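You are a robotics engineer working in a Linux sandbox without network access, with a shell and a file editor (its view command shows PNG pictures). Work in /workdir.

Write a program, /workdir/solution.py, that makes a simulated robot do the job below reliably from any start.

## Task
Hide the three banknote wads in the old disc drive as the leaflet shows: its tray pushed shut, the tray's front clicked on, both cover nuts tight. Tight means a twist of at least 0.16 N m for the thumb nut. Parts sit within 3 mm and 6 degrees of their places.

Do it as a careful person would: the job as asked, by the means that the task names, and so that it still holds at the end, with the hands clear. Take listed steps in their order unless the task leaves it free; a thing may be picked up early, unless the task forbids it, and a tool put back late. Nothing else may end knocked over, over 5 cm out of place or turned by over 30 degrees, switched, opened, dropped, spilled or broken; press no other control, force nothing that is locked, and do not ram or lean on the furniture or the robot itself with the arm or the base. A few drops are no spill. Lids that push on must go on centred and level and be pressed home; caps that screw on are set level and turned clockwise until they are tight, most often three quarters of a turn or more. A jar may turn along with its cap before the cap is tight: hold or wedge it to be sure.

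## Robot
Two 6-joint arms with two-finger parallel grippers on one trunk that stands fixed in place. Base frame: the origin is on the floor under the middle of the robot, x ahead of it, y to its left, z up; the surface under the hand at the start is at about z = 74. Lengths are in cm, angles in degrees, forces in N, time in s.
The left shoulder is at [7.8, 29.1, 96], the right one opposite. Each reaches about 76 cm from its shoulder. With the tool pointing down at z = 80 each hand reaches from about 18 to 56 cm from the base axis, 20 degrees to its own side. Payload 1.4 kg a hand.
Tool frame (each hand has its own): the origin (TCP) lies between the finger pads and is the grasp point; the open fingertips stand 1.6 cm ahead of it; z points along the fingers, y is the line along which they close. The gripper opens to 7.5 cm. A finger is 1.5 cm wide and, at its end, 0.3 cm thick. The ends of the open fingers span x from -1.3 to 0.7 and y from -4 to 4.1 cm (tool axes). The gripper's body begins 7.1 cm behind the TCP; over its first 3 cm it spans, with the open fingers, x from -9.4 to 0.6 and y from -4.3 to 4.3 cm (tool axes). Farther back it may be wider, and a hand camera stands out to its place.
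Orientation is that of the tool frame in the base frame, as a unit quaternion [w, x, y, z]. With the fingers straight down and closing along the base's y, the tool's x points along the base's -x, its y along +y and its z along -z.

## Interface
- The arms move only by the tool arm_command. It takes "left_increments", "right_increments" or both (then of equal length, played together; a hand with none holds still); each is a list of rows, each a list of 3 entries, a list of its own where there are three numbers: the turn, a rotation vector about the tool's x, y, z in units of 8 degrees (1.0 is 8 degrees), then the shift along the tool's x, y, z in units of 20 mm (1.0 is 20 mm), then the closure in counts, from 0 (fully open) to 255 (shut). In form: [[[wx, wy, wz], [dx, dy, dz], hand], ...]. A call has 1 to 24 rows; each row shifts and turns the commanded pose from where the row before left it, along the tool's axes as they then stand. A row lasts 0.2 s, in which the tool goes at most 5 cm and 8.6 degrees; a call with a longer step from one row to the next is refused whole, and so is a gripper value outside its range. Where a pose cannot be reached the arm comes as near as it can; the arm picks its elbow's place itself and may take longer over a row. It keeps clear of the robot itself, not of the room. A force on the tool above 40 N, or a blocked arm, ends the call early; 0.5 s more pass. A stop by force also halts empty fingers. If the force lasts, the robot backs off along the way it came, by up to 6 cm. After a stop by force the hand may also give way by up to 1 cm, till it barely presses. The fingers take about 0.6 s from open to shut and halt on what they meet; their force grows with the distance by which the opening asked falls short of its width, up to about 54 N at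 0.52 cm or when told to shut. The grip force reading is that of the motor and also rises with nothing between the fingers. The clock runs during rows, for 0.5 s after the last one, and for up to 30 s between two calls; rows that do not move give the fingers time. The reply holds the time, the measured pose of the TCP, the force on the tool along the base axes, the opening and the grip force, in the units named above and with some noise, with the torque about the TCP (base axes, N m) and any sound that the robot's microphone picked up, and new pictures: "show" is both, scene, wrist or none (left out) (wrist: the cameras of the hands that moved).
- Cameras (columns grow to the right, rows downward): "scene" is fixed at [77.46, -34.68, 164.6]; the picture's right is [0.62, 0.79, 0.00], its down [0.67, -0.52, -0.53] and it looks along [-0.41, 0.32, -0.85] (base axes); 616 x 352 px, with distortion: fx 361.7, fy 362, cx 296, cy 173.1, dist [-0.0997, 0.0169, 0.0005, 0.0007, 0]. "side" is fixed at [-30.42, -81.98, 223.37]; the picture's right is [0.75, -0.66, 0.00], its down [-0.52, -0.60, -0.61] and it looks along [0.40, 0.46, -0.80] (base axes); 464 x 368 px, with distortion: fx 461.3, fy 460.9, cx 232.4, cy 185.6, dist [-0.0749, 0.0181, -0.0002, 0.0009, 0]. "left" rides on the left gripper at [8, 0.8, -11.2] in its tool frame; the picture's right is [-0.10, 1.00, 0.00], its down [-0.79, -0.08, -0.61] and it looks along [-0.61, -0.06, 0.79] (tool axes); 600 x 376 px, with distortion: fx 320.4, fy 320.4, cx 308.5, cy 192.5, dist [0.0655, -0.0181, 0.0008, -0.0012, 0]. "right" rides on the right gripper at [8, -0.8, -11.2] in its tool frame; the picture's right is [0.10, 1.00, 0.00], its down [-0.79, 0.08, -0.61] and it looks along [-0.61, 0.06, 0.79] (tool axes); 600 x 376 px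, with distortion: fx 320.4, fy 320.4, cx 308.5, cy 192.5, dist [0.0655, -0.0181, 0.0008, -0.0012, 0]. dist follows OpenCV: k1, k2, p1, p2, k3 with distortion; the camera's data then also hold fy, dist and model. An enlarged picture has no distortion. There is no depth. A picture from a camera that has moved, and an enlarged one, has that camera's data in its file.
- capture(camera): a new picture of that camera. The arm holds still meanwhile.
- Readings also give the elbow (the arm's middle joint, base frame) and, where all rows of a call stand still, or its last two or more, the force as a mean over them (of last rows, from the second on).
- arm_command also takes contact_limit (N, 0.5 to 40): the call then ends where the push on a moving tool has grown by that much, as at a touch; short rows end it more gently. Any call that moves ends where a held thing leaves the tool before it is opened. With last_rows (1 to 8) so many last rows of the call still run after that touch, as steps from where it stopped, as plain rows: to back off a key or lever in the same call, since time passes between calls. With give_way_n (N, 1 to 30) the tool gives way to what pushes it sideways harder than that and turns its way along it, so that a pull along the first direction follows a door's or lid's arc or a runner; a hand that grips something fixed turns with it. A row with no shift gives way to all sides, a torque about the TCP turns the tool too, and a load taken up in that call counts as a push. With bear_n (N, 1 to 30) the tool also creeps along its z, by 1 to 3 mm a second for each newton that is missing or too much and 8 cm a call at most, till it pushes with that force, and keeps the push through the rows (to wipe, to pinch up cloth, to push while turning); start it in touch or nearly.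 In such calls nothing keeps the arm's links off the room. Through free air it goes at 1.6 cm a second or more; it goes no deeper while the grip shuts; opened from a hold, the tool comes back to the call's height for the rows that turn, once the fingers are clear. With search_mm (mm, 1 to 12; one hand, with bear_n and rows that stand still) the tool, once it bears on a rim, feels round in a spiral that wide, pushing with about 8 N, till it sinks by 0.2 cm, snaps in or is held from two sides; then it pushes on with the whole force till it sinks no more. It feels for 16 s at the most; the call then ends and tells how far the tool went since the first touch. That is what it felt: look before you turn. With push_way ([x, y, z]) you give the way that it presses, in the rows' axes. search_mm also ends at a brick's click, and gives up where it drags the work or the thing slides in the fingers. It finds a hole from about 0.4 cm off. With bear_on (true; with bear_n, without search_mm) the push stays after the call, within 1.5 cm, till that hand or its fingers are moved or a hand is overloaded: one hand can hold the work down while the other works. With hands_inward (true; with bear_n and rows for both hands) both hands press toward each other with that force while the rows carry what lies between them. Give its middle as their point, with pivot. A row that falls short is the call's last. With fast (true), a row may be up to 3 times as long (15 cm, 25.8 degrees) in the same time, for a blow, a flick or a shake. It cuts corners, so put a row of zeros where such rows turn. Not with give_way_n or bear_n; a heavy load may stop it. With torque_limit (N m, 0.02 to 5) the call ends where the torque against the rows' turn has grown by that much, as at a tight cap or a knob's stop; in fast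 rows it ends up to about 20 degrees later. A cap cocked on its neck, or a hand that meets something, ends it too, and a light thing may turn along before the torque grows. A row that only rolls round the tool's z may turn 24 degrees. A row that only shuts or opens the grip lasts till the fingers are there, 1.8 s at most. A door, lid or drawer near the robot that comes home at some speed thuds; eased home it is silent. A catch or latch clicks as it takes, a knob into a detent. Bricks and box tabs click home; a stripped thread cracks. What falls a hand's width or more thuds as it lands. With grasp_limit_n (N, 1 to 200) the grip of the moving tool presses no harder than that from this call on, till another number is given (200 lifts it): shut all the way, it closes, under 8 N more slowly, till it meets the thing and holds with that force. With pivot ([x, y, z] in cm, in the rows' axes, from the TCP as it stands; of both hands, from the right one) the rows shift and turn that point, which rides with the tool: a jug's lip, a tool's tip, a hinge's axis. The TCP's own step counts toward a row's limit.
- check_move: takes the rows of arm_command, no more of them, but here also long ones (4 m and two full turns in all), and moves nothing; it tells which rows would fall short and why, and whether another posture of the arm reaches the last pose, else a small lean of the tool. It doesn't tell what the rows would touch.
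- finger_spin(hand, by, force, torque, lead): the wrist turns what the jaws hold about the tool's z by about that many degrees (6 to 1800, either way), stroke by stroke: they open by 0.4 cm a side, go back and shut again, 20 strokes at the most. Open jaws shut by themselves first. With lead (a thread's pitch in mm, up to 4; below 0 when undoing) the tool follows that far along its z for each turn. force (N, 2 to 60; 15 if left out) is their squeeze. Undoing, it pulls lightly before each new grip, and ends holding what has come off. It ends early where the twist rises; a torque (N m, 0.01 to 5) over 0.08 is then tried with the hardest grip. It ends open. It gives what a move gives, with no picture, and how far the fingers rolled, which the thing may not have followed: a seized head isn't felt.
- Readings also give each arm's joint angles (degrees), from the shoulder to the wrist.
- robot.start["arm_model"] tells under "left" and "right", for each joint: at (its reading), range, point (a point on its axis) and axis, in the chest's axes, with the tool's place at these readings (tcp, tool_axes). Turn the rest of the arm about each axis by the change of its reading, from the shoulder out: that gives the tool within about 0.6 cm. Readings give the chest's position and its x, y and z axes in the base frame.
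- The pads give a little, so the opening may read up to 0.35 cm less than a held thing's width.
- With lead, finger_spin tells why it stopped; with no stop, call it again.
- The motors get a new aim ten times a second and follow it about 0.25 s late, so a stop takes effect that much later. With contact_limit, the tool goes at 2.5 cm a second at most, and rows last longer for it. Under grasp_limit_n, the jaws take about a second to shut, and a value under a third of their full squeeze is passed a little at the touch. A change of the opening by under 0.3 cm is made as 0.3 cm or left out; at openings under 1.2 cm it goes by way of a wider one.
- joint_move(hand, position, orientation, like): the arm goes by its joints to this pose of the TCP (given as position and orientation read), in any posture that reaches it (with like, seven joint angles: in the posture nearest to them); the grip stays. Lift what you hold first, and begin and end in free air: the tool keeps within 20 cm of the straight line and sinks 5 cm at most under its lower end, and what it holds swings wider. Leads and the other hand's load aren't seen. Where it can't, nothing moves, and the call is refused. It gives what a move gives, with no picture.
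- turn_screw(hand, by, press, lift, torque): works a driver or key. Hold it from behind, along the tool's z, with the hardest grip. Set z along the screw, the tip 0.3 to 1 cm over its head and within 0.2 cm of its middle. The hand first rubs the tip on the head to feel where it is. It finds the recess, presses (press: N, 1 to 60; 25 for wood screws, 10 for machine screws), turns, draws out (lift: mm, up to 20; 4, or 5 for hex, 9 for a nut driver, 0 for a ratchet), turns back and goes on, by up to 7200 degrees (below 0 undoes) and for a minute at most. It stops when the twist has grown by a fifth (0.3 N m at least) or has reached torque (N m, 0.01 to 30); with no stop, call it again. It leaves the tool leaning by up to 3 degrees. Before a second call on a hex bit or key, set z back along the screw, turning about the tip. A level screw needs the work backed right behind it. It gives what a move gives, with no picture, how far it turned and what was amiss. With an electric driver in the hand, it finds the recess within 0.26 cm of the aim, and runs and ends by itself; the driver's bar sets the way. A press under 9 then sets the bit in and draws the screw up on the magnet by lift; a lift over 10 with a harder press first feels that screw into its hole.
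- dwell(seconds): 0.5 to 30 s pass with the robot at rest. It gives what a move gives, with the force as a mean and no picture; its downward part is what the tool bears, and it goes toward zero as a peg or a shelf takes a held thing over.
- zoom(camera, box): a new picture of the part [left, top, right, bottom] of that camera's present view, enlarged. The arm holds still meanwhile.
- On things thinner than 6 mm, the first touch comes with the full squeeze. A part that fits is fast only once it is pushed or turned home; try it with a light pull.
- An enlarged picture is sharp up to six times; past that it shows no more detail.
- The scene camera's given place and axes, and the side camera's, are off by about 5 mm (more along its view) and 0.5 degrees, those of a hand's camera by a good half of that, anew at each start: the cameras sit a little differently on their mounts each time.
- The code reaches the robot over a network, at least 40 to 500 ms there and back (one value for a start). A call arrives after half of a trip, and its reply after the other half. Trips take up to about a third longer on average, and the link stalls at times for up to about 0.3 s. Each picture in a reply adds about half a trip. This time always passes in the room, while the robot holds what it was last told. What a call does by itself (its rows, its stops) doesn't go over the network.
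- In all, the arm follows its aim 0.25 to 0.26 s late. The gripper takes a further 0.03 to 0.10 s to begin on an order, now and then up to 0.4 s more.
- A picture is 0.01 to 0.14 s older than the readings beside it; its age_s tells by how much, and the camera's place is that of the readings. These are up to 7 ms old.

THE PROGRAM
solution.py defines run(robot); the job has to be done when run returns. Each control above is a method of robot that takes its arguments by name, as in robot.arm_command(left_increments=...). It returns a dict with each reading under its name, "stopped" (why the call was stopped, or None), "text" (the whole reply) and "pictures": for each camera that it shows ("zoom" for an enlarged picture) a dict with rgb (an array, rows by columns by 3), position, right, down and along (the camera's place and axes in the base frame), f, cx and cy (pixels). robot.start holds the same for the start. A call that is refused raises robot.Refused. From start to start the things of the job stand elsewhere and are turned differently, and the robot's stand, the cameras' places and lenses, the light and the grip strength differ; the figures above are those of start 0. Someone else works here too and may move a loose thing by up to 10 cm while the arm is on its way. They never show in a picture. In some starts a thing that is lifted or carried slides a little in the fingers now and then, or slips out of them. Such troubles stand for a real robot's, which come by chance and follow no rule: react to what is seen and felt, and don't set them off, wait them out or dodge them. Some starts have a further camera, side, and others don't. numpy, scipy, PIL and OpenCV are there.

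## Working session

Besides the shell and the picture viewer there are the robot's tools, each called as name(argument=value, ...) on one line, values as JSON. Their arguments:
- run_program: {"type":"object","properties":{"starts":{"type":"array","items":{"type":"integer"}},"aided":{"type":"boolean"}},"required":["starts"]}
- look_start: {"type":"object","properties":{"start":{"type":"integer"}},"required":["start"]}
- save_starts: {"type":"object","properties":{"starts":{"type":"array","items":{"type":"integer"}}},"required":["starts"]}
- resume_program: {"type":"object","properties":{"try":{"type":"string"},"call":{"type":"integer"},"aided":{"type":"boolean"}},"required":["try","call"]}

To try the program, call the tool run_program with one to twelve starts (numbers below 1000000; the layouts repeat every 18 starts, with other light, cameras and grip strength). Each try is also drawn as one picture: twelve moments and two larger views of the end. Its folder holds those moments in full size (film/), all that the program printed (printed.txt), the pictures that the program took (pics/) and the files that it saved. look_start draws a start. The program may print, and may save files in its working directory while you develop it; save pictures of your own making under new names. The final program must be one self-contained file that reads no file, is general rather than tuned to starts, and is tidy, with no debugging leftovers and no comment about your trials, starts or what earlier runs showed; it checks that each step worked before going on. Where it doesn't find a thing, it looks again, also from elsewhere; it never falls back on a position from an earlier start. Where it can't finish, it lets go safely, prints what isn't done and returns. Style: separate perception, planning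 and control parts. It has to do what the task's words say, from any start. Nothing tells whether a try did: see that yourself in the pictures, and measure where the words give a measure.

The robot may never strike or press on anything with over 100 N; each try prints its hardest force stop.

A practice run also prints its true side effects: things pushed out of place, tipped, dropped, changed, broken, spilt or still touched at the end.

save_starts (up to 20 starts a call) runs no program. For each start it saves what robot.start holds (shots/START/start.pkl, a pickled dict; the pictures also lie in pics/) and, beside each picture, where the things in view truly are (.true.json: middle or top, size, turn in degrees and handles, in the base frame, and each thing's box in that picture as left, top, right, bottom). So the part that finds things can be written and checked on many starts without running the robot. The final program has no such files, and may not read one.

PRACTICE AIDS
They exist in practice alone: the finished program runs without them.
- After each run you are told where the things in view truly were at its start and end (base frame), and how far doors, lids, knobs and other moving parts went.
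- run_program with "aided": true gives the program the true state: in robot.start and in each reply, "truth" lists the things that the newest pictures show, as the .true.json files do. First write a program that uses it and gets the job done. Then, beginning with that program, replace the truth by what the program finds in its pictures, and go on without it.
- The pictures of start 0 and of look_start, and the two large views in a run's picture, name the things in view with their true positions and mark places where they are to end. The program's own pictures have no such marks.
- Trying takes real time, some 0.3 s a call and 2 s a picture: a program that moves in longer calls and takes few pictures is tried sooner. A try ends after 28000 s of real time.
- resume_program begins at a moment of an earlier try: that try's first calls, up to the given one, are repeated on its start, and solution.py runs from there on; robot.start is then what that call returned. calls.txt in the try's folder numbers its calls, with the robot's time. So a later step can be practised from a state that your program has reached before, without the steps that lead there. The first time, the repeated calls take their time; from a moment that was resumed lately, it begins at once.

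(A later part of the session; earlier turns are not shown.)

View /workdir/v/a.png

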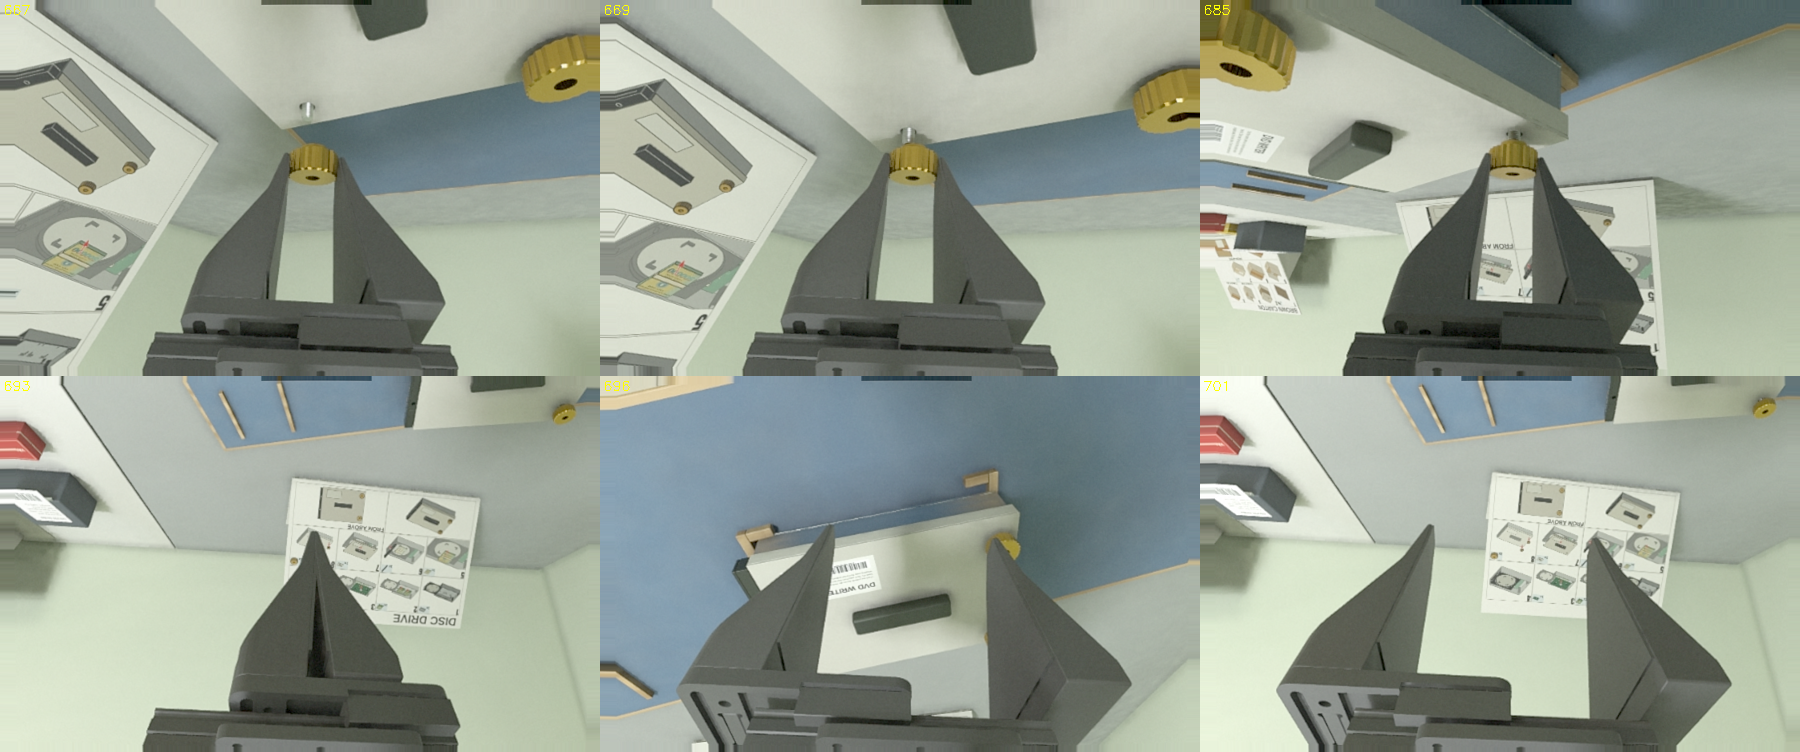

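```bash
cd /workdir && wc -l src/*.py && cat src/i_job.py
```

```text
   124 src/a_base.py
    99 src/b_shape.py
   166 src/c_models.py
   369 src/d_track.py
    64 src/e_filter.py
   457 src/f_find.py
   313 src/g_plan.py
   232 src/h_arm.py
   577 src/i_job.py
  2401 total


# ======================================================================================================================
# The job
# ======================================================================================================================

class Unfinished(Exception):
    """A step could not be done."""


class Job:
    PARKING = np.array([0.0, -20, 90, 78, 90, 0])
    BOARD_MIDDLE, BOARD_REACH = (-3.5, -3), (20, 42)

    def __init__(self, robot):
        pictures = robot.start["pictures"]
        self.robot, self.scene = robot, Scene(make_parts())
        self.fixed_cameras = [name for name in ("scene", "side") if name in pictures]
        self.world = self.find_board()
        if self.world is None:
            raise Unfinished("the drive is not found")
        self.arms = [Arm(robot, name, self.world) for name in ("left", "right")]
        self.eyes = {arm: Eye(arm, other, self.scene, pictures[arm.name]) for arm, other in (self.arms, self.arms[::-1])}
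        self.planner = Planner(self.arms, self.scene)
        self.parked, self.lost = set(), False
        for arm, eye in self.eyes.items():
            eye.look(pictures[arm.name])

    def steps(self):
        first, second, card, slim, front, cover, near_nut, far_nut = self.scene.parts
        return [("finding the parts", self.survey),
                ("first thick wad into its pocket", lambda: self.seat(first)),
                ("second thick wad into its pocket", lambda: self.seat(second)),
                ("circuit card onto its posts", lambda: self.seat(card)),
                ("tray pushed shut", self.shut_tray),
                ("slim wad into the tray", lambda: self.seat(slim)),
                ("tray front clicked on", lambda: self.click_on(front)),
                ("cover on", lambda: self.seat(cover)),
                ("first nut tight", lambda: self.screw_on(near_nut)),
                ("second nut tight", lambda: self.screw_on(far_nut))]

    def persist(self, step):
        """Does a step, taking it up again after each mishap."""
        for attempt in range(14):
            try:
                if attempt:
                    self.regroup()
                return step()
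            except Mishap as mishap:
                print(f"Starting over: {mishap}")
        raise Unfinished("it went wrong again and again")

    def regroup(self):
        """Lifts the hands clear after a mishap and makes sure of where the board is."""
        for arm in self.arms:
            part = self.load(arm)
            if part and self.has_left(part):
                part.pose, part.grasp, part.missed = arm.tool @ part.pose, None, True
            if self.load(arm) is None and arm.closure == 255 and arm.opening > 0.2:
                arm.open(arm.opening + 1)
            if arm not in self.parked:
                arm.glide(raised(arm.tool, max(0.0, 11 - arm.tool[2, 3])))
            if self.lost and self.load(arm):
                self.lost = not self.eyes[arm].look(arm.picture()) or self.eyes[arm].match < 0.5
        if self.lost:
            self.get_bearings()

    def find_board(self):
        """The world's pose in the base frame as the fixed cameras show it, or None."""
        fits = []
        for camera in self.fixed_cameras * 2:
            fits.append(locate_board(self.robot.capture(camera=camera)["pictures"][camera], self.scene))
            if fits[-1][1] > 0.45:
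                break
        world, match = max(fits, key=lambda fit: fit[1])
        return world if match > 0.35 else None

    def get_bearings(self):
        """Finds the board anew, since it may have been pushed."""
        for arm in self.arms:
            self.park(arm)
        world = self.find_board()
        if world is None:
            world = self.world
        for arm in self.arms:
            arm.filter.follow_board(inverse(self.world) @ world, 0.8, 1.0)
            self.eyes[arm].look(arm.picture())
        self.world, self.lost = world, False

    # Moving and looking

    def look(self, arm):
        part = self.load(arm)
        if part and self.has_left(part):
            raise Mishap(f"the {part.name} has left the fingers")
        if not self.eyes[arm].look(arm.picture()):
            self.lost = True
            raise Mishap("the drive is not seen where it should be")
        return self.eyes[arm].view

    def load(self, arm):
        return next((part for part in self.scene.parts if part.holder is arm), None)

    @staticmethod
    def has_left(part):
        return "left the tool" in (part.holder.reply["stopped"] or "") or part.holder.opening < part.grasp.width - 0.6

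    def park(self, arm):
        if arm not in self.parked:
            arm.follow(self.planner.route(arm, arm.filter.tool(self.PARKING), self.load(arm)))
            self.parked.add(arm)

    def travel(self, arm, target, alone=True):
        """Takes an arm to a pose over the board, by default with the other one out of its way."""
        for other in self.arms:
            if other is not arm and alone:
                self.park(other)
        self.parked.discard(arm)
        arm.follow(self.planner.route(arm, target, self.load(arm)))

    def view_from(self, points, eye, arms=None):
        """Looks at these points from eye with whichever hand suits. Returns the view, or None."""
        arm, tool = self.planner.viewpoint(points, np.array(eye, float), arms)
        if arm is None:
            return None
        self.travel(arm, tool, alone=arms is None)
        if arm.closure:
            arm.open(WIDEST)
        return self.look(arm)

    def view_round(self, x, y, distance, arms=None):
        """Looks at the board round a place."""
        for back in (0.4, 0.7, 1.0):
            eye = (x, y, 0) + unit(np.array([-back, 0, 1])) * distance
            view = self.view_from(grid((x - distance / 6, x + distance / 6), (y - distance / 2, y + distance / 2), [0]), eye, arms)
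            if view is not None:
                return [view]
        return []

    def survey(self):
        first, second, card, slim, front, cover, *nuts = self.scene.parts
        views = [eye.view for eye in self.eyes.values() if eye.match >= 0.4]
        for x, last in ((-12, False), (2, False), (-9, True)):
            for arm, y in zip(self.arms, (19, -22)):
                views += self.view_round(x, y, 36, [arm])
            for part in (cover, card, first, second, slim, front, *nuts):
                if part.pose is None:
                    find(views, part, self.scene, self.BOARD_MIDDLE, self.BOARD_REACH, wary=not last)
            views, missing = [], [part.name for part in self.scene.parts if part.pose is None]
            if not missing:
                break
        else:
            raise Unfinished("not found: " + ", ".join(missing))
        sort_wads(first, second, slim)
        self.scene.note_origins()

    def spot(self, arm, part):
        """Looks for a lying part where it should be, and then round about. Returns whether it was seen."""
        view = self.look(arm)
        if not part.seen:
            part.missed = not find([view], part, self.scene, part.pose[:2, 3], 12, 5.5)
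        return part.seen

    @staticmethod
    def mislaid(part, reason):
        """A mishap after which the part is searched for anew."""
        part.missed = True
        return Mishap(reason)

    def recover(self, part):
        """Looks round the place where a part last was, and then all over the board, from ever new places.

        The last round does not insist on the colour that was noted for it.
        """
        last = part.pose[:2, 3]
        for number in range(3):
            part.tone = part.tone if number < 2 else None
            places = grid((-15, -9, -3, 3), (-26, -1, 24)) + spiral(number, 3)[:2]
            places = sorted(places, key=lambda place: np.linalg.norm(place - last))
            views = []
            for (x, y), distance in zip([last, *places], [26] + [32] * len(places)):
                new = self.view_round(x, y, distance)
                if find(new, part, self.scene, (x, y), (14, 21), 5.5):
                    return
                views += new
            if part.shape is FRONT and find(views, part, self.scene, self.BOARD_MIDDLE, self.BOARD_REACH, 5.5, wary=False):
                return
        raise Unfinished(f"the {part.name} was lost from sight")

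    def round_up_strays(self):
        """Searches for the waiting parts that have gone from where they lay. Returns whether there were any."""
        strays = [part for part in self.scene.lying()
                  if part.gone and not part.stayed and np.hypot(*(part.pose - part.goal)[:2, 3]) > 1]
        for part in strays:
            part.missed = True
            self.recover(part)
        return bool(strays)

    def trace(self, arm, part):
        """Makes sure of where a part has come to lie after this hand has left it."""
        self.look(arm)
        if not part.seen:
            self.view_round(*part.pose[:2, 3], 26)
        if not part.seen:
            part.missed = True
            self.recover(part)

    # Picking and putting

    @staticmethod
    def grip(part, grasp, place):
        """Shuts the fingers on a part that is at this place. Returns whether they have it."""
        arm = grasp.arm
        in_hand = inverse(arm.tool) @ place
        arm.shut(part.squeeze)
        if not grasp.fits(arm.opening):
            arm.open(grasp.wide)
            return False
        part.pose = shifted(in_hand, (0, -(in_hand @ grasp.tool)[1, 3], 0))
        part.grasp, part.last_view, part.slid = grasp, None, False
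        part.doubt = np.linalg.inv(np.linalg.inv(part.doubt) + np.linalg.inv(part.held_spread(0.3))) + spread(0.04, 0.8)
        return True

    def pick(self, part, grasp):
        """Takes hold of a part. Returns whether the hand has it.

        A part that was missed and then found in the same place is just hard to make out from here, and is taken on trust.
        """
        arm, planned = grasp.arm, part.body().corners()
        on_trust, part.stayed = part.stayed, False

        def still_there():
            if on_trust:
                self.look(arm)
            elif not self.spot(arm, part):
                return False
            if part.gone or self.round_up_strays():
                return False
            if part.shape is NUT and not part.is_on_stud():
                check_way_up(self.eyes[arm].view, part, self.scene)
            shift = abs(part.body().corners() - planned).max()
            return shift < 0.4 or (shift < 1.5 and grasp.is_free(self.scene, part, part.pose, grasp.wide))

        self.travel(arm, raised(part.pose @ grasp.tool, 6))
        if arm.closure:
            arm.open(WIDEST)
        if not still_there():
            return False
        if not grasp.is_free(self.scene, part, raised(part.pose, 1), WIDEST):
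            arm.open(grasp.wide)
        arm.glide(raised(part.pose @ grasp.tool, 2.0))
        if not still_there():
            return False
        arm.open(grasp.wide)
        arm.settle(raised(part.pose @ grasp.tool, 1.8), 0.15)
        arm.glide(raised(part.pose @ grasp.tool, 0.3), 0.5)
        if not still_there():
            return False
        arm.settle(part.pose @ grasp.tool, 0.09, 2.0)
        if not self.grip(part, grasp, part.pose):
            arm.barred.append(arm.joints)
            return False
        arm.glide(raised(arm.tool, 2.5), 0.5)
        self.look(arm)
        return True

    def release(self, part, place):
        """Lets go of a part that has been let down on this place, and draws the fingers up."""
        arm, tool, opening = part.holder, part.holder.tool, part.grasp.loose
        reckoned = tool @ part.pose
        part.pose = raised(reckoned, max(0.0, (place - reckoned)[2, 3]))
        part.grasp, part.doubt = None, spread(0.15, 1.5)
        arm.open(opening)
        arm.glide(raised(tool, 3), 0.5)

    def set_down(self, part, place, rocks_to=None):
        """Lays a held part on the board, where it may rock to another pose."""
        arm = part.holder
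        if place is None:
            raise Unfinished(f"there is no place to lay the {part.name} down")
        self.travel(arm, raised(place, 2) @ inverse(part.pose))
        self.look(arm)
        arm.settle(raised(place, 0.8) @ inverse(part.pose), 0.15, part.radius, 3)
        arm.lower(raised(place, -0.15 - 0.4 * part.slid) @ inverse(part.pose), 0, 0.5)
        self.release(part, place)
        if rocks_to is not None:
            part.pose, part.doubt = rocks_to, part.lying_spread(rocks_to, 0.4, 0.05, 0.2, 5)
        self.spot(arm, part)

    def fetch(self, part):
        """Gets a part into a hand that can put it in, with stops to change the grasp. Returns its goal."""
        for _ in range(12):
            if part.holder:
                goal = self.planner.goal_in_hand(part)
                if goal is not None:
                    return goal
                self.set_down(part, self.planner.place_aside(part))
            if part.missed:
                self.recover(part)
            if part.is_on_stud():
                raise Mishap("the nut is on its stud already")
            if part.shape is FRONT and not part.inspected:
                self.inspect(part)
            if part.rest_at(part.pose) is not part.rests[0]:
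                (self.turn_over if part.shape is FRONT else self.tip_over)(part)
                continue
            grasp, place, final = self.planner.transfer(part)
            if grasp is None:
                raise self.mislaid(part, f"no hand can bring the {part.name} to its place")
            if self.pick(part, grasp):
                if not final:
                    self.set_down(part, place)
                elif self.planner.still_suits(part, place):
                    return place
        raise Mishap(f"the {part.name} could not be picked up")

    def line_up(self, part, place):
        """Holds a part just over its place. Unless it is nearly there, it is brought in by its whole approach."""
        arm, approach = part.holder, part.approach[-1:]

        def tool(offset):
            if not self.planner.still_suits(part, place):
                raise Mishap(f"the {part.name} has slid in the fingers")
            return shifted(place, offset) @ inverse(part.pose)

        gap = offset_between(arm.tool @ part.pose, shifted(place, approach[0]))
        if np.hypot(arm.aside(gap, part.radius), gap[2]) > 1.3:
            approach = part.approach
            self.travel(arm, raised(tool(approach[0]), 1))
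        for offset in approach:
            self.look(arm)
            arm.settle(tool(offset), 0.15, part.radius, 3)
        for _ in range(3):
            self.look(arm)
            if arm.aside(offset_between(arm.tool, tool(approach[-1])), part.radius) < 0.07:
                break
            arm.settle(tool(approach[-1]), 0.06, part.radius)

    def insert(self, part, place, depth):
        """Lowers a held part into its place, if need be a few times. Returns whether it came within depth of it."""
        arm = part.holder
        for attempt in range(10):
            aim = shifted(place, spiral(attempt, 0.06 + 0.007 * attempt))
            self.line_up(part, aim)
            if arm.lower(raised(aim, -0.1) @ inverse(part.pose), part.radius) - 0.1 < depth:
                return True
            arm.glide(raised(arm.tool, 0.6), 0.5)
            part.doubt = part.doubt + part.held_spread(0.15)
        arm.barred.append(arm.joints)
        return False

    @staticmethod
    def is_seated(part, within=0.28):
        if part.holder or part.missed or not part.seen:
            return False
        return abs(part.body().corners() - apply(part.goals(yaw_of(part.pose))[0], part.shape.corners)).max() < within

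    def seat(self, part):
        for _ in range(5):
            place, arm = self.fetch(part), part.holder
            if self.insert(part, place, 0.33 if part.shape is COVER else 0.17):
                self.release(part, place)
                self.trace(arm, part)
                if self.is_seated(part):
                    return
            else:
                self.set_down(part, self.planner.place_aside(part))
        raise Unfinished(f"the {part.name} does not sit in its place")

    # The tray and its front

    def shut_tray(self):
        for force in (6, 8, 12):
            start, end = (pose((0, y, 2.1)) for y in (-12.3 - self.scene.tray_out, -10.9))
            grasp = self.planner.poke([start, end], (0,))
            arm = grasp.arm
            self.travel(arm, raised(start, 5) @ grasp.tool)
            self.look(arm)
            arm.open(0)
            arm.glide(start @ grasp.tool)
            self.look(arm)
            left = arm.push(end @ grasp.tool, (0, 1, 0), force)
            arm.relax()
            self.scene.tray_out = max(0.0, left - 0.4)
            arm.glide(shifted(arm.tool, (0, -1.5, 0)))
            arm.glide(raised(arm.tool, 6))
            arm.open(WIDEST)
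            self.scene.tray_out, match = find_tray(self.look(arm), self.scene)
            if match > 0.45 and self.scene.tray_out < 0.2:
                return
        raise Unfinished("the tray does not stay shut")

    def inspect(self, front):
        """Looks at the front from its sides to tell which way up it lies."""
        across, fits = turn(z=wrap(yaw_of(front.pose), 180)) @ (-1, 0, 0), []
        for side in (0.8, -0.8, 1.2, -1.2):
            view = self.view_from(front.body().corners(), front.pose[:3, 3] + unit(across * side + UP) * 22)
            if view is not None:
                front.pose = fit_lengthwise(view, front, self.scene, front.pose).pose
                fits.append(fit_any_way_up(view, front, self.scene, front.pose))
                evidence = np.sum([[body.evidence for body in row] for row in fits], axis=0)
                if np.diff(np.sort(evidence))[-1] > 10 and len(fits) > 1:
                    break
        best = max((row[evidence.argmax()] for row in fits), key=lambda body: body.evidence, default=None)
        if best is None or best.match < 0.55:
            raise self.mislaid(front, "the tray front is not seen where it was")
        front.pose, front.seen, front.inspected = best.pose, True, True
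        front.doubt = front.lying_spread(front.pose, 0.25, 0.05, 0.2, 1.5)

    def turn_over(self, front):
        """Picks the lying front up and passes it to the other hand, which holds it a quarter turn further round."""
        give, take, place = self.planner.turn_over(front)
        if give is None:
            raise self.mislaid(front, "the hands cannot stand the tray front up")
        if not self.pick(front, give) or take is None:
            return
        self.travel(give.arm, place @ inverse(front.pose))
        self.look(give.arm)
        place, arm = give.arm.tool @ front.pose, take.arm
        self.travel(arm, place @ take.tool @ pose((0, 0, -10)), alone=False)
        try:
            arm.open(take.wide + 1)
            for back in (5, 2.2):
                self.look(arm)
                arm.glide(place @ take.tool @ pose((0, 0, -back)))
                place = find_in_air(self.look(arm), front, self.scene, place)
            arm.glide(place @ take.tool, 0.5)
            arm.settle(place @ take.tool, 0.12, 2, 4)
            front.doubt = spread(0.2, 1.5)
            self.grip(front, take, place)
        finally:
            spare = give if front.grasp is take else take
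            spare.arm.open(spare.wide + 1)
            spare.arm.glide(spare.arm.tool @ pose((0, 0, -10)), 0.7)
            self.park(spare.arm)
        self.look(front.holder)

    def set_on_pins(self, front):
        place, arm = self.fetch(front), front.holder
        arm.snapped = False
        if self.insert(front, raised(place, 0.35), 0.15):
            self.release(front, place)
            front.pose = raised(front.goal, CLICK_TRAVEL)
            self.trace(arm, front)
        else:
            self.set_down(front, self.planner.place_aside(front))

    def press_home(self, front):
        top = raised(pose(front.goal[:3, 3]), 0.76)
        grasp = self.planner.poke([top], (0,))
        arm = grasp.arm
        self.travel(arm, raised(top, 2.5) @ grasp.tool)
        arm.open(0)
        self.look(arm)
        arm.settle(raised(top, 1.0) @ grasp.tool, 0.1, 1)
        arm.push(raised(top, -1) @ grasp.tool, -UP, 33, 0.2)
        arm.relax()
        arm.glide(raised(arm.tool, 4))
        arm.open(WIDEST)
        front.doubt = spread(0.3, 2)
        self.trace(arm, front)

    def click_on(self, front):
        for _ in range(6):
            if not self.is_seated(front, 0.55):
                self.set_on_pins(front)
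            elif any(arm.snapped for arm in self.arms):
                return
            else:
                self.press_home(front)
        raise Unfinished("the tray front does not click on")

    # The nuts

    def tip_over(self, nut):
        """Brings a nut that has fallen over a quarter turn nearer to standing on its collar."""
        plan = self.planner.tip_over(nut)
        if plan is None:
            raise self.mislaid(nut, "the hands cannot stand the nut up")
        nut.pose, grasp, place, rocks_to = plan
        if self.pick(nut, grasp):
            self.set_down(nut, place, rocks_to)

    def try_thread(self, nut, place):
        """Sets the held nut on its stud and turns it a little. Returns False if it is sure to be free of the thread."""
        arm, grip = nut.holder, inverse(nut.pose)
        try:
            arm.lower(raised(place, THREAD_LENGTH - 0.1) @ grip, 0, 0.06)
            for angle in np.linspace(0, FIRST_TURN, 8):
                arm.bear(place @ flat_pose(0, 0, 0, angle) @ grip, 0.03, 3)
        except Mishap:
            if self.has_left(nut):
                raise
        try:
            return arm.is_tied()
        except Mishap:
            return True

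    def start_thread(self, nut):
        for attempt in range(16):
            place = shifted(self.fetch(nut), spiral(attempt, 0.04))
            self.line_up(nut, place)
            if self.try_thread(nut, place):
                self.release(nut, place)
                nut.pose = raised(nut.goal, THREAD_LENGTH)
                return
            self.look(nut.holder)
            if attempt % 4 == 3 or not nut.seen:
                self.set_down(nut, self.planner.place_aside(nut))
        raise Unfinished("the nut does not take its thread")

    def run_down(self, nut):
        """Turns a nut down its stud, stroke by stroke, and tightens it with the hardest grip."""
        grasp, heading, span = self.planner.stroke(nut)
        if grasp is None:
            raise Unfinished("no hand can turn the nut")
        arm, snug = grasp.arm, False

        def tool(angle, lift=0.0):
            return flat_pose(*nut.pose[:3, 3] + UP * lift, heading - angle) @ grasp.tool

        self.travel(arm, tool(0, 2))
        arm.open(grasp.wide)
        self.look(arm)
        arm.settle(tool(0, 1.6), 0.15, 1, 3)
        arm.glide(tool(0), 0.5)
        for _ in range(int(2 * 360 * THREAD_LENGTH / THREAD_PITCH / span)):
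            nut.doubt = nut.doubt + spread(0.05, 0.1)
            self.look(arm)
            arm.settle(tool(0), 0.12, 1, 4)
            arm.shut(60 if snug else 30)
            if not grasp.fits(arm.opening):
                raise self.mislaid(nut, "the nut is not between the fingers")
            tight = snug and arm.wring(nut.pose[:3, 3], TIGHT + 0.2) > TIGHT + 0.11
            snug = not snug and arm.turn_against([tool(angle, -0.15) for angle in np.linspace(0, span, 24)[1:]], 0.15)
            turned = offset_between(arm.tool, tool(0))[5]
            arm.relax()
            arm.open(grasp.wide)
            if tight:
                return arm.glide(raised(arm.tool, 3), 0.5)
            nut.pose = raised(nut.pose, -THREAD_PITCH * turned / 360)
            arm.follow([tool(angle) for angle in np.linspace(turned, 0, int(abs(turned) / 6.5) + 2)[1:]])
        raise Unfinished("the nut does not come tight")

    def screw_on(self, nut):
        if nut.missed:
            self.recover(nut)
        if not nut.is_on_stud():
            self.start_thread(nut)
        self.run_down(nut)

    def clear_hands(self):
        for arm in self.arms:
            part = self.load(arm)
            if part:
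                self.set_down(part, self.planner.place_aside(part))
        for arm in self.arms:
            self.park(arm)


def run(robot):
    try:
        job = Job(robot)
    except (Unfinished, robot.Refused) as trouble:
        print(f"Stopped: {trouble}. Nothing is done.")
        return
    steps_left = job.steps()
    try:
        while steps_left:
            job.persist(steps_left[0][1])
            steps_left.pop(0)
    except Exception as trouble:
        print(f"Stopped: {trouble}. Not done: " + "; ".join(name for name, _ in steps_left))
    try:
        job.persist(job.clear_hands)
    except Exception as trouble:
        print(f"The hands are not clear: {trouble}")
```

```bash
cd /workdir && cat src/h_arm.py
```

```text
# ======================================================================================================================
# Control
# ======================================================================================================================

class Mishap(Exception):
    """Something went otherwise than planned; the step is taken up again from what is then seen."""


class Arm:
    """Moves one arm along joint paths and knows where its tool truly is.

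    Each joint's aim leads by the joint's friction. Commands are relative, so the aim is only reckoned; what the arm
    falls short by in free air, through drift or a load, goes to correct the reckoning.
    """

    PLAY = np.array([0.36, 0.85, 0.6, 0.37, 0.42, 0.38])
    ONSET = np.array([0.18, 0.05, 0.19, 0.22, 0.13, 0.15])
    EFFORT = np.array([0.24, 0.1, 0.24, 0.09, 0.07, 0.03])
    WEIGHTS = np.array([1, 1, 0.6, 0.14, 0.14, 0.2])
    STIFFNESS = np.radians([80, 80, 80, 40, 10, 10])

    def __init__(self, robot, name, world):
        start = robot.start
        chest = pose(start["chest position"], np.transpose(start["chest axes"]))
        self.robot, self.name = robot, name
        self.kinematics = Kinematics(start["arm_model"][name], chest)
        self.filter = PoseFilter(self.kinematics, inverse(world))
        self.snapped, self.barred = False, []
        self._read(start)
        self.aim, self.closure = self.joints, 0

    def _read(self, reply):
        w, *vector = reply[self.name + "_orientation"]
        self.read_pose = pose(reply[self.name + "_position"], Rotation.from_quat([*vector, w]).as_matrix())
        self.joints = self.kinematics.solve(self.read_pose)
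        self.opening, self.reply = reply[self.name + "_opening"], reply
        self.snapped |= "snap" in str(reply.get("heard"))

    @property
    def lean(self):
        return np.clip((self.aim - self.joints) / self.PLAY, -1, 1)

    @property
    def tool(self):
        return self.filter.tool(self.joints, self.lean)

    def jacobian(self, point=(0, 0, 0)):
        """The motion of a point of the tool, along the world's axes, for one degree of each joint."""
        return adjoint(pose(R=self.tool[:3, :3]) @ pose(-np.array(point))) @ self.kinematics.jacobian(self.joints)

    def send(self, aims, pace=1.0, **options):
        """Commands these joint aims one after the other."""
        if np.min(aims, axis=0)[2] < min(self.kinematics.straight_elbow + 7, self.aim[2] - 1):
            raise self.impasse("the pose is out of reach")
        poses, moving = [self.kinematics.forward(self.aim)], abs(np.subtract(aims, self.aim)).max() > 0.5
        for aim in np.clip(aims, *(self.kinematics.limits + (0.7, -0.7)).T):
            twist = twist_between(poses[-1], self.kinematics.forward(aim))
            count = int(max(np.linalg.norm(twist[:3]) / 3.5, np.linalg.norm(twist[3:]) / 7) / pace) + 1
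            poses += list(self.kinematics.forward(np.linspace(self.aim, aim, count + 1)[1:]))
            self.aim = aim
        twists = [twist_between(a, b) for a, b in zip(poses, poses[1:])]
        rows = [[list(twist[3:] / 8), list(twist[:3] / 2), self.closure] for twist in twists]
        for first in range(0, len(rows), 24):
            self._read(self.robot.arm_command(**{self.name + "_increments": rows[first:first + 24]}, **options))
            stopped, short = self.reply["stopped"], "out of reach" in self.reply["text"]
            if stopped or short:
                self.aim = self.joints
            if stopped or (short and moving):
                raise Mishap(stopped) if stopped else self.impasse("the arm fell short")

    def impasse(self, reason):
        """A mishap that makes later plans keep away from the present posture."""
        self.barred.append(self.joints)
        return Mishap(reason)

    def lead(self, step):
        """How far ahead of a joint its aim must lie for it to make this step."""
        return self.PLAY * np.tanh(step / self.ONSET)

    def _adapt(self, wanted, most):
        """Takes a share of what the joints are short of off the reckoned aim, more of a large lag. Returns the change."""
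        size = np.linalg.norm(self.WEIGHTS * (self.jacobian() @ (wanted - self.joints)))
        change = (self.joints - wanted) * np.clip(size - 0.1, 0.25, most) / max(1.0, size)
        self.aim = self.aim + change
        return change

    def follow(self, tools, pace=1.0, free=True, **options):
        """Goes through these tool poses as far as it reaches; free tells that nothing is touched at their end."""
        postures = self.kinematics.solve(self.kinematics.forward(self.filter.joints(np.array(tools))), bend=12)
        aims, drift = [], 0.0
        for step, posture in zip(np.diff(np.vstack([self.joints, postures]), axis=0), postures):
            drift = 0.5 * drift + step
            aims.append(posture + self.lead(drift))
        self.send(aims, pace, **options)
        if free:
            self._adapt(postures[-1], 0.8)

    def glide(self, target, pace=1.0):
        self.follow(line(self.tool, target, 1.5 * pace), pace)

    def nudge(self, offset, wrench=np.zeros(6)):
        """A small move along the world's axes with a force (N) and a torque (N m). Returns the posture meant."""
        J = self.jacobian()
        weighted = J * self.WEIGHTS[:, None]
        effort = self.EFFORT * np.exp(-np.linalg.norm(offset * self.WEIGHTS) / 0.4)
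        step = np.linalg.solve(weighted.T @ weighted + np.diag(effort ** 2 + 1e-6), weighted.T @ (offset * self.WEIGHTS))
        torques = self.jacobian(PAD_MIDDLE).T @ np.r_[np.degrees(wrench[:3]) / 100, wrench[3:]]
        wanted = self.joints + step
        self.send([wanted + self.lead(step) + torques / self.STIFFNESS])
        return wanted

    @staticmethod
    def aside(offset, radius):
        """How far an offset moves the rim of a thing with this radius sideways."""
        return np.hypot(np.hypot(*offset[:2]), radius * np.radians(offset[5]))

    def settle(self, target, within=0.06, radius=3.0, tries=10):
        """Brings the tool to a nearby pose, as closely as it can in so many tries."""
        if np.linalg.norm(offset_between(self.tool, target)[:2]) > 2:
            self.glide(target, 0.5)
        adapted = np.zeros(6)
        for count in range(11):
            offset = offset_between(self.tool, target)
            upright = abs(offset[2]) + radius * np.radians(np.hypot(*offset[3:5]))
            if self.aside(offset, radius) < within and upright < 2.2 * within:
                return
            if count >= tries and np.linalg.norm(offset[:3]) < 0.45:
                return
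            if np.linalg.norm(offset[:2]) > 2.5:
                break
            offset[2] = max(offset[2], 0.7 * offset[2] - 0.15)
            adapted += self._adapt(self.nudge(offset), 0.25)
        self.aim = self.aim - adapted
        self.relax()
        raise self.impasse("the hand does not get where it should be")

    def lower(self, target, radius, within=0.08):
        """Sinks toward target in short steps, each only while over it, till it is there or blocked.

        Returns the height that is left.
        """
        stalls, push = 0, np.zeros(6)
        for count in range(24):
            offset = offset_between(self.tool, target)
            if offset[2] > -0.03 or stalls >= 5:
                break
            over = self.aside(offset, radius) < within * 1.04 ** count
            if stalls:
                push[:3] = *np.clip(0.7 * push[:2] + 6 * offset[:2], -3, 3), -0.4 * stalls
            offset[2] = max(offset[2] - 0.05, -0.3 if over or stalls else -0.02)
            height = self.tool[2, 3]
            self.nudge(offset, push * (stalls > 0))
            if self.tool[2, 3] < height - 0.08:
                stalls = 0
            elif offset[2] < -0.05:
                stalls += 1
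        return self.tool[2, 3] - target[2, 3]

    def push(self, target, way, most, stride=0.5):
        """Pushes toward target along a way, harder while nothing yields, up to most newtons or a snap.

        Returns the distance that is left.
        """
        force, way, snapped = 0.0, np.array(way, float), self.snapped
        for _ in range(80):
            offset = offset_between(self.tool, target)
            left = offset[:3] @ way
            if left < 0.03 or force > most or self.snapped != snapped:
                break
            step = min(left, stride)
            offset[:3] -= way * (left - step)
            self.nudge(offset, np.r_[way * force, 0, 0, 0])
            gone = left - offset_between(self.tool, target)[:3] @ way
            force = max(0.0, force + (1.0 + 0.12 * force) * np.clip(1 - gone / step, -1, 1))
        return left

    def bear(self, target, sink, press, torque=0.0):
        """Steps toward target in all but height, sinking a little, pressing down and twisting clockwise."""
        offset = offset_between(self.tool, target)
        offset[2] = -sink
        self.nudge(offset, np.array([0, 0, -press, 0, 0, -torque]))

    def is_tied(self):
        """Whether what the hand holds stays down under a light pull."""
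        start = self.tool
        for pull in (0, 1.5, 2.5, 3):
            self.bear(start, -0.13, -pull)
            if self.tool[2, 3] > start[2, 3] + 0.35:
                return False
        self.relax()
        return True

    def turn_against(self, tools, torque):
        """Goes through these tool poses till the twist against them has grown by torque. Returns whether it did."""
        try:
            self.follow(tools, free=False, torque_limit=torque)
        except Mishap:
            return True
        return self.twist_about(apply(self.tool, PAD_MIDDLE)) > torque + 0.1

    def wring(self, point, enough):
        """Twists clockwise about the vertical through point, harder and harder. Returns the twist that is withstood."""
        start, angle, twists = self.tool, 0.0, [0.0, 0.0]
        for torque in np.minimum(np.arange(0.25, 0.8, 0.03), 0.55):
            self.bear(flat_pose(*point, angle - 1) @ pose(-point) @ start, 0.02, 2, torque)
            angle = offset_between(start, self.tool)[5]
            twists.append(self.twist_about(point))
            if np.mean(twists[-3:]) > enough or angle < -45:
                break
        return np.mean(twists[-3:])

    def twist_about(self, point):
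        """The torque on the tool about the vertical through this point."""
        force, torque = (np.array(self.reply[self.name + kind]) for kind in ("_contact_force", "_wrist_torque"))
        return torque[2] + np.cross(self.tool[:3, 3] - point, self.filter.base[:3, :3] @ force)[2] / 100

    def relax(self):
        self.send([self.joints])

    def open(self, opening):
        self.closure = int(np.clip(round(255 * (1 - opening / WIDEST)), 0, 255))
        self.send([self.aim])

    def shut(self, squeeze):
        self.closure = 255
        self.send([self.aim], grasp_limit_n=squeeze)

    def picture(self):
        """A picture from the hand's camera, with fresh readings. The joints' leads are eased so that none slips later."""
        self.send([self.aim - 0.5 * self.lean * self.PLAY], show="wrist")
        return self.reply["pictures"][self.name]
```

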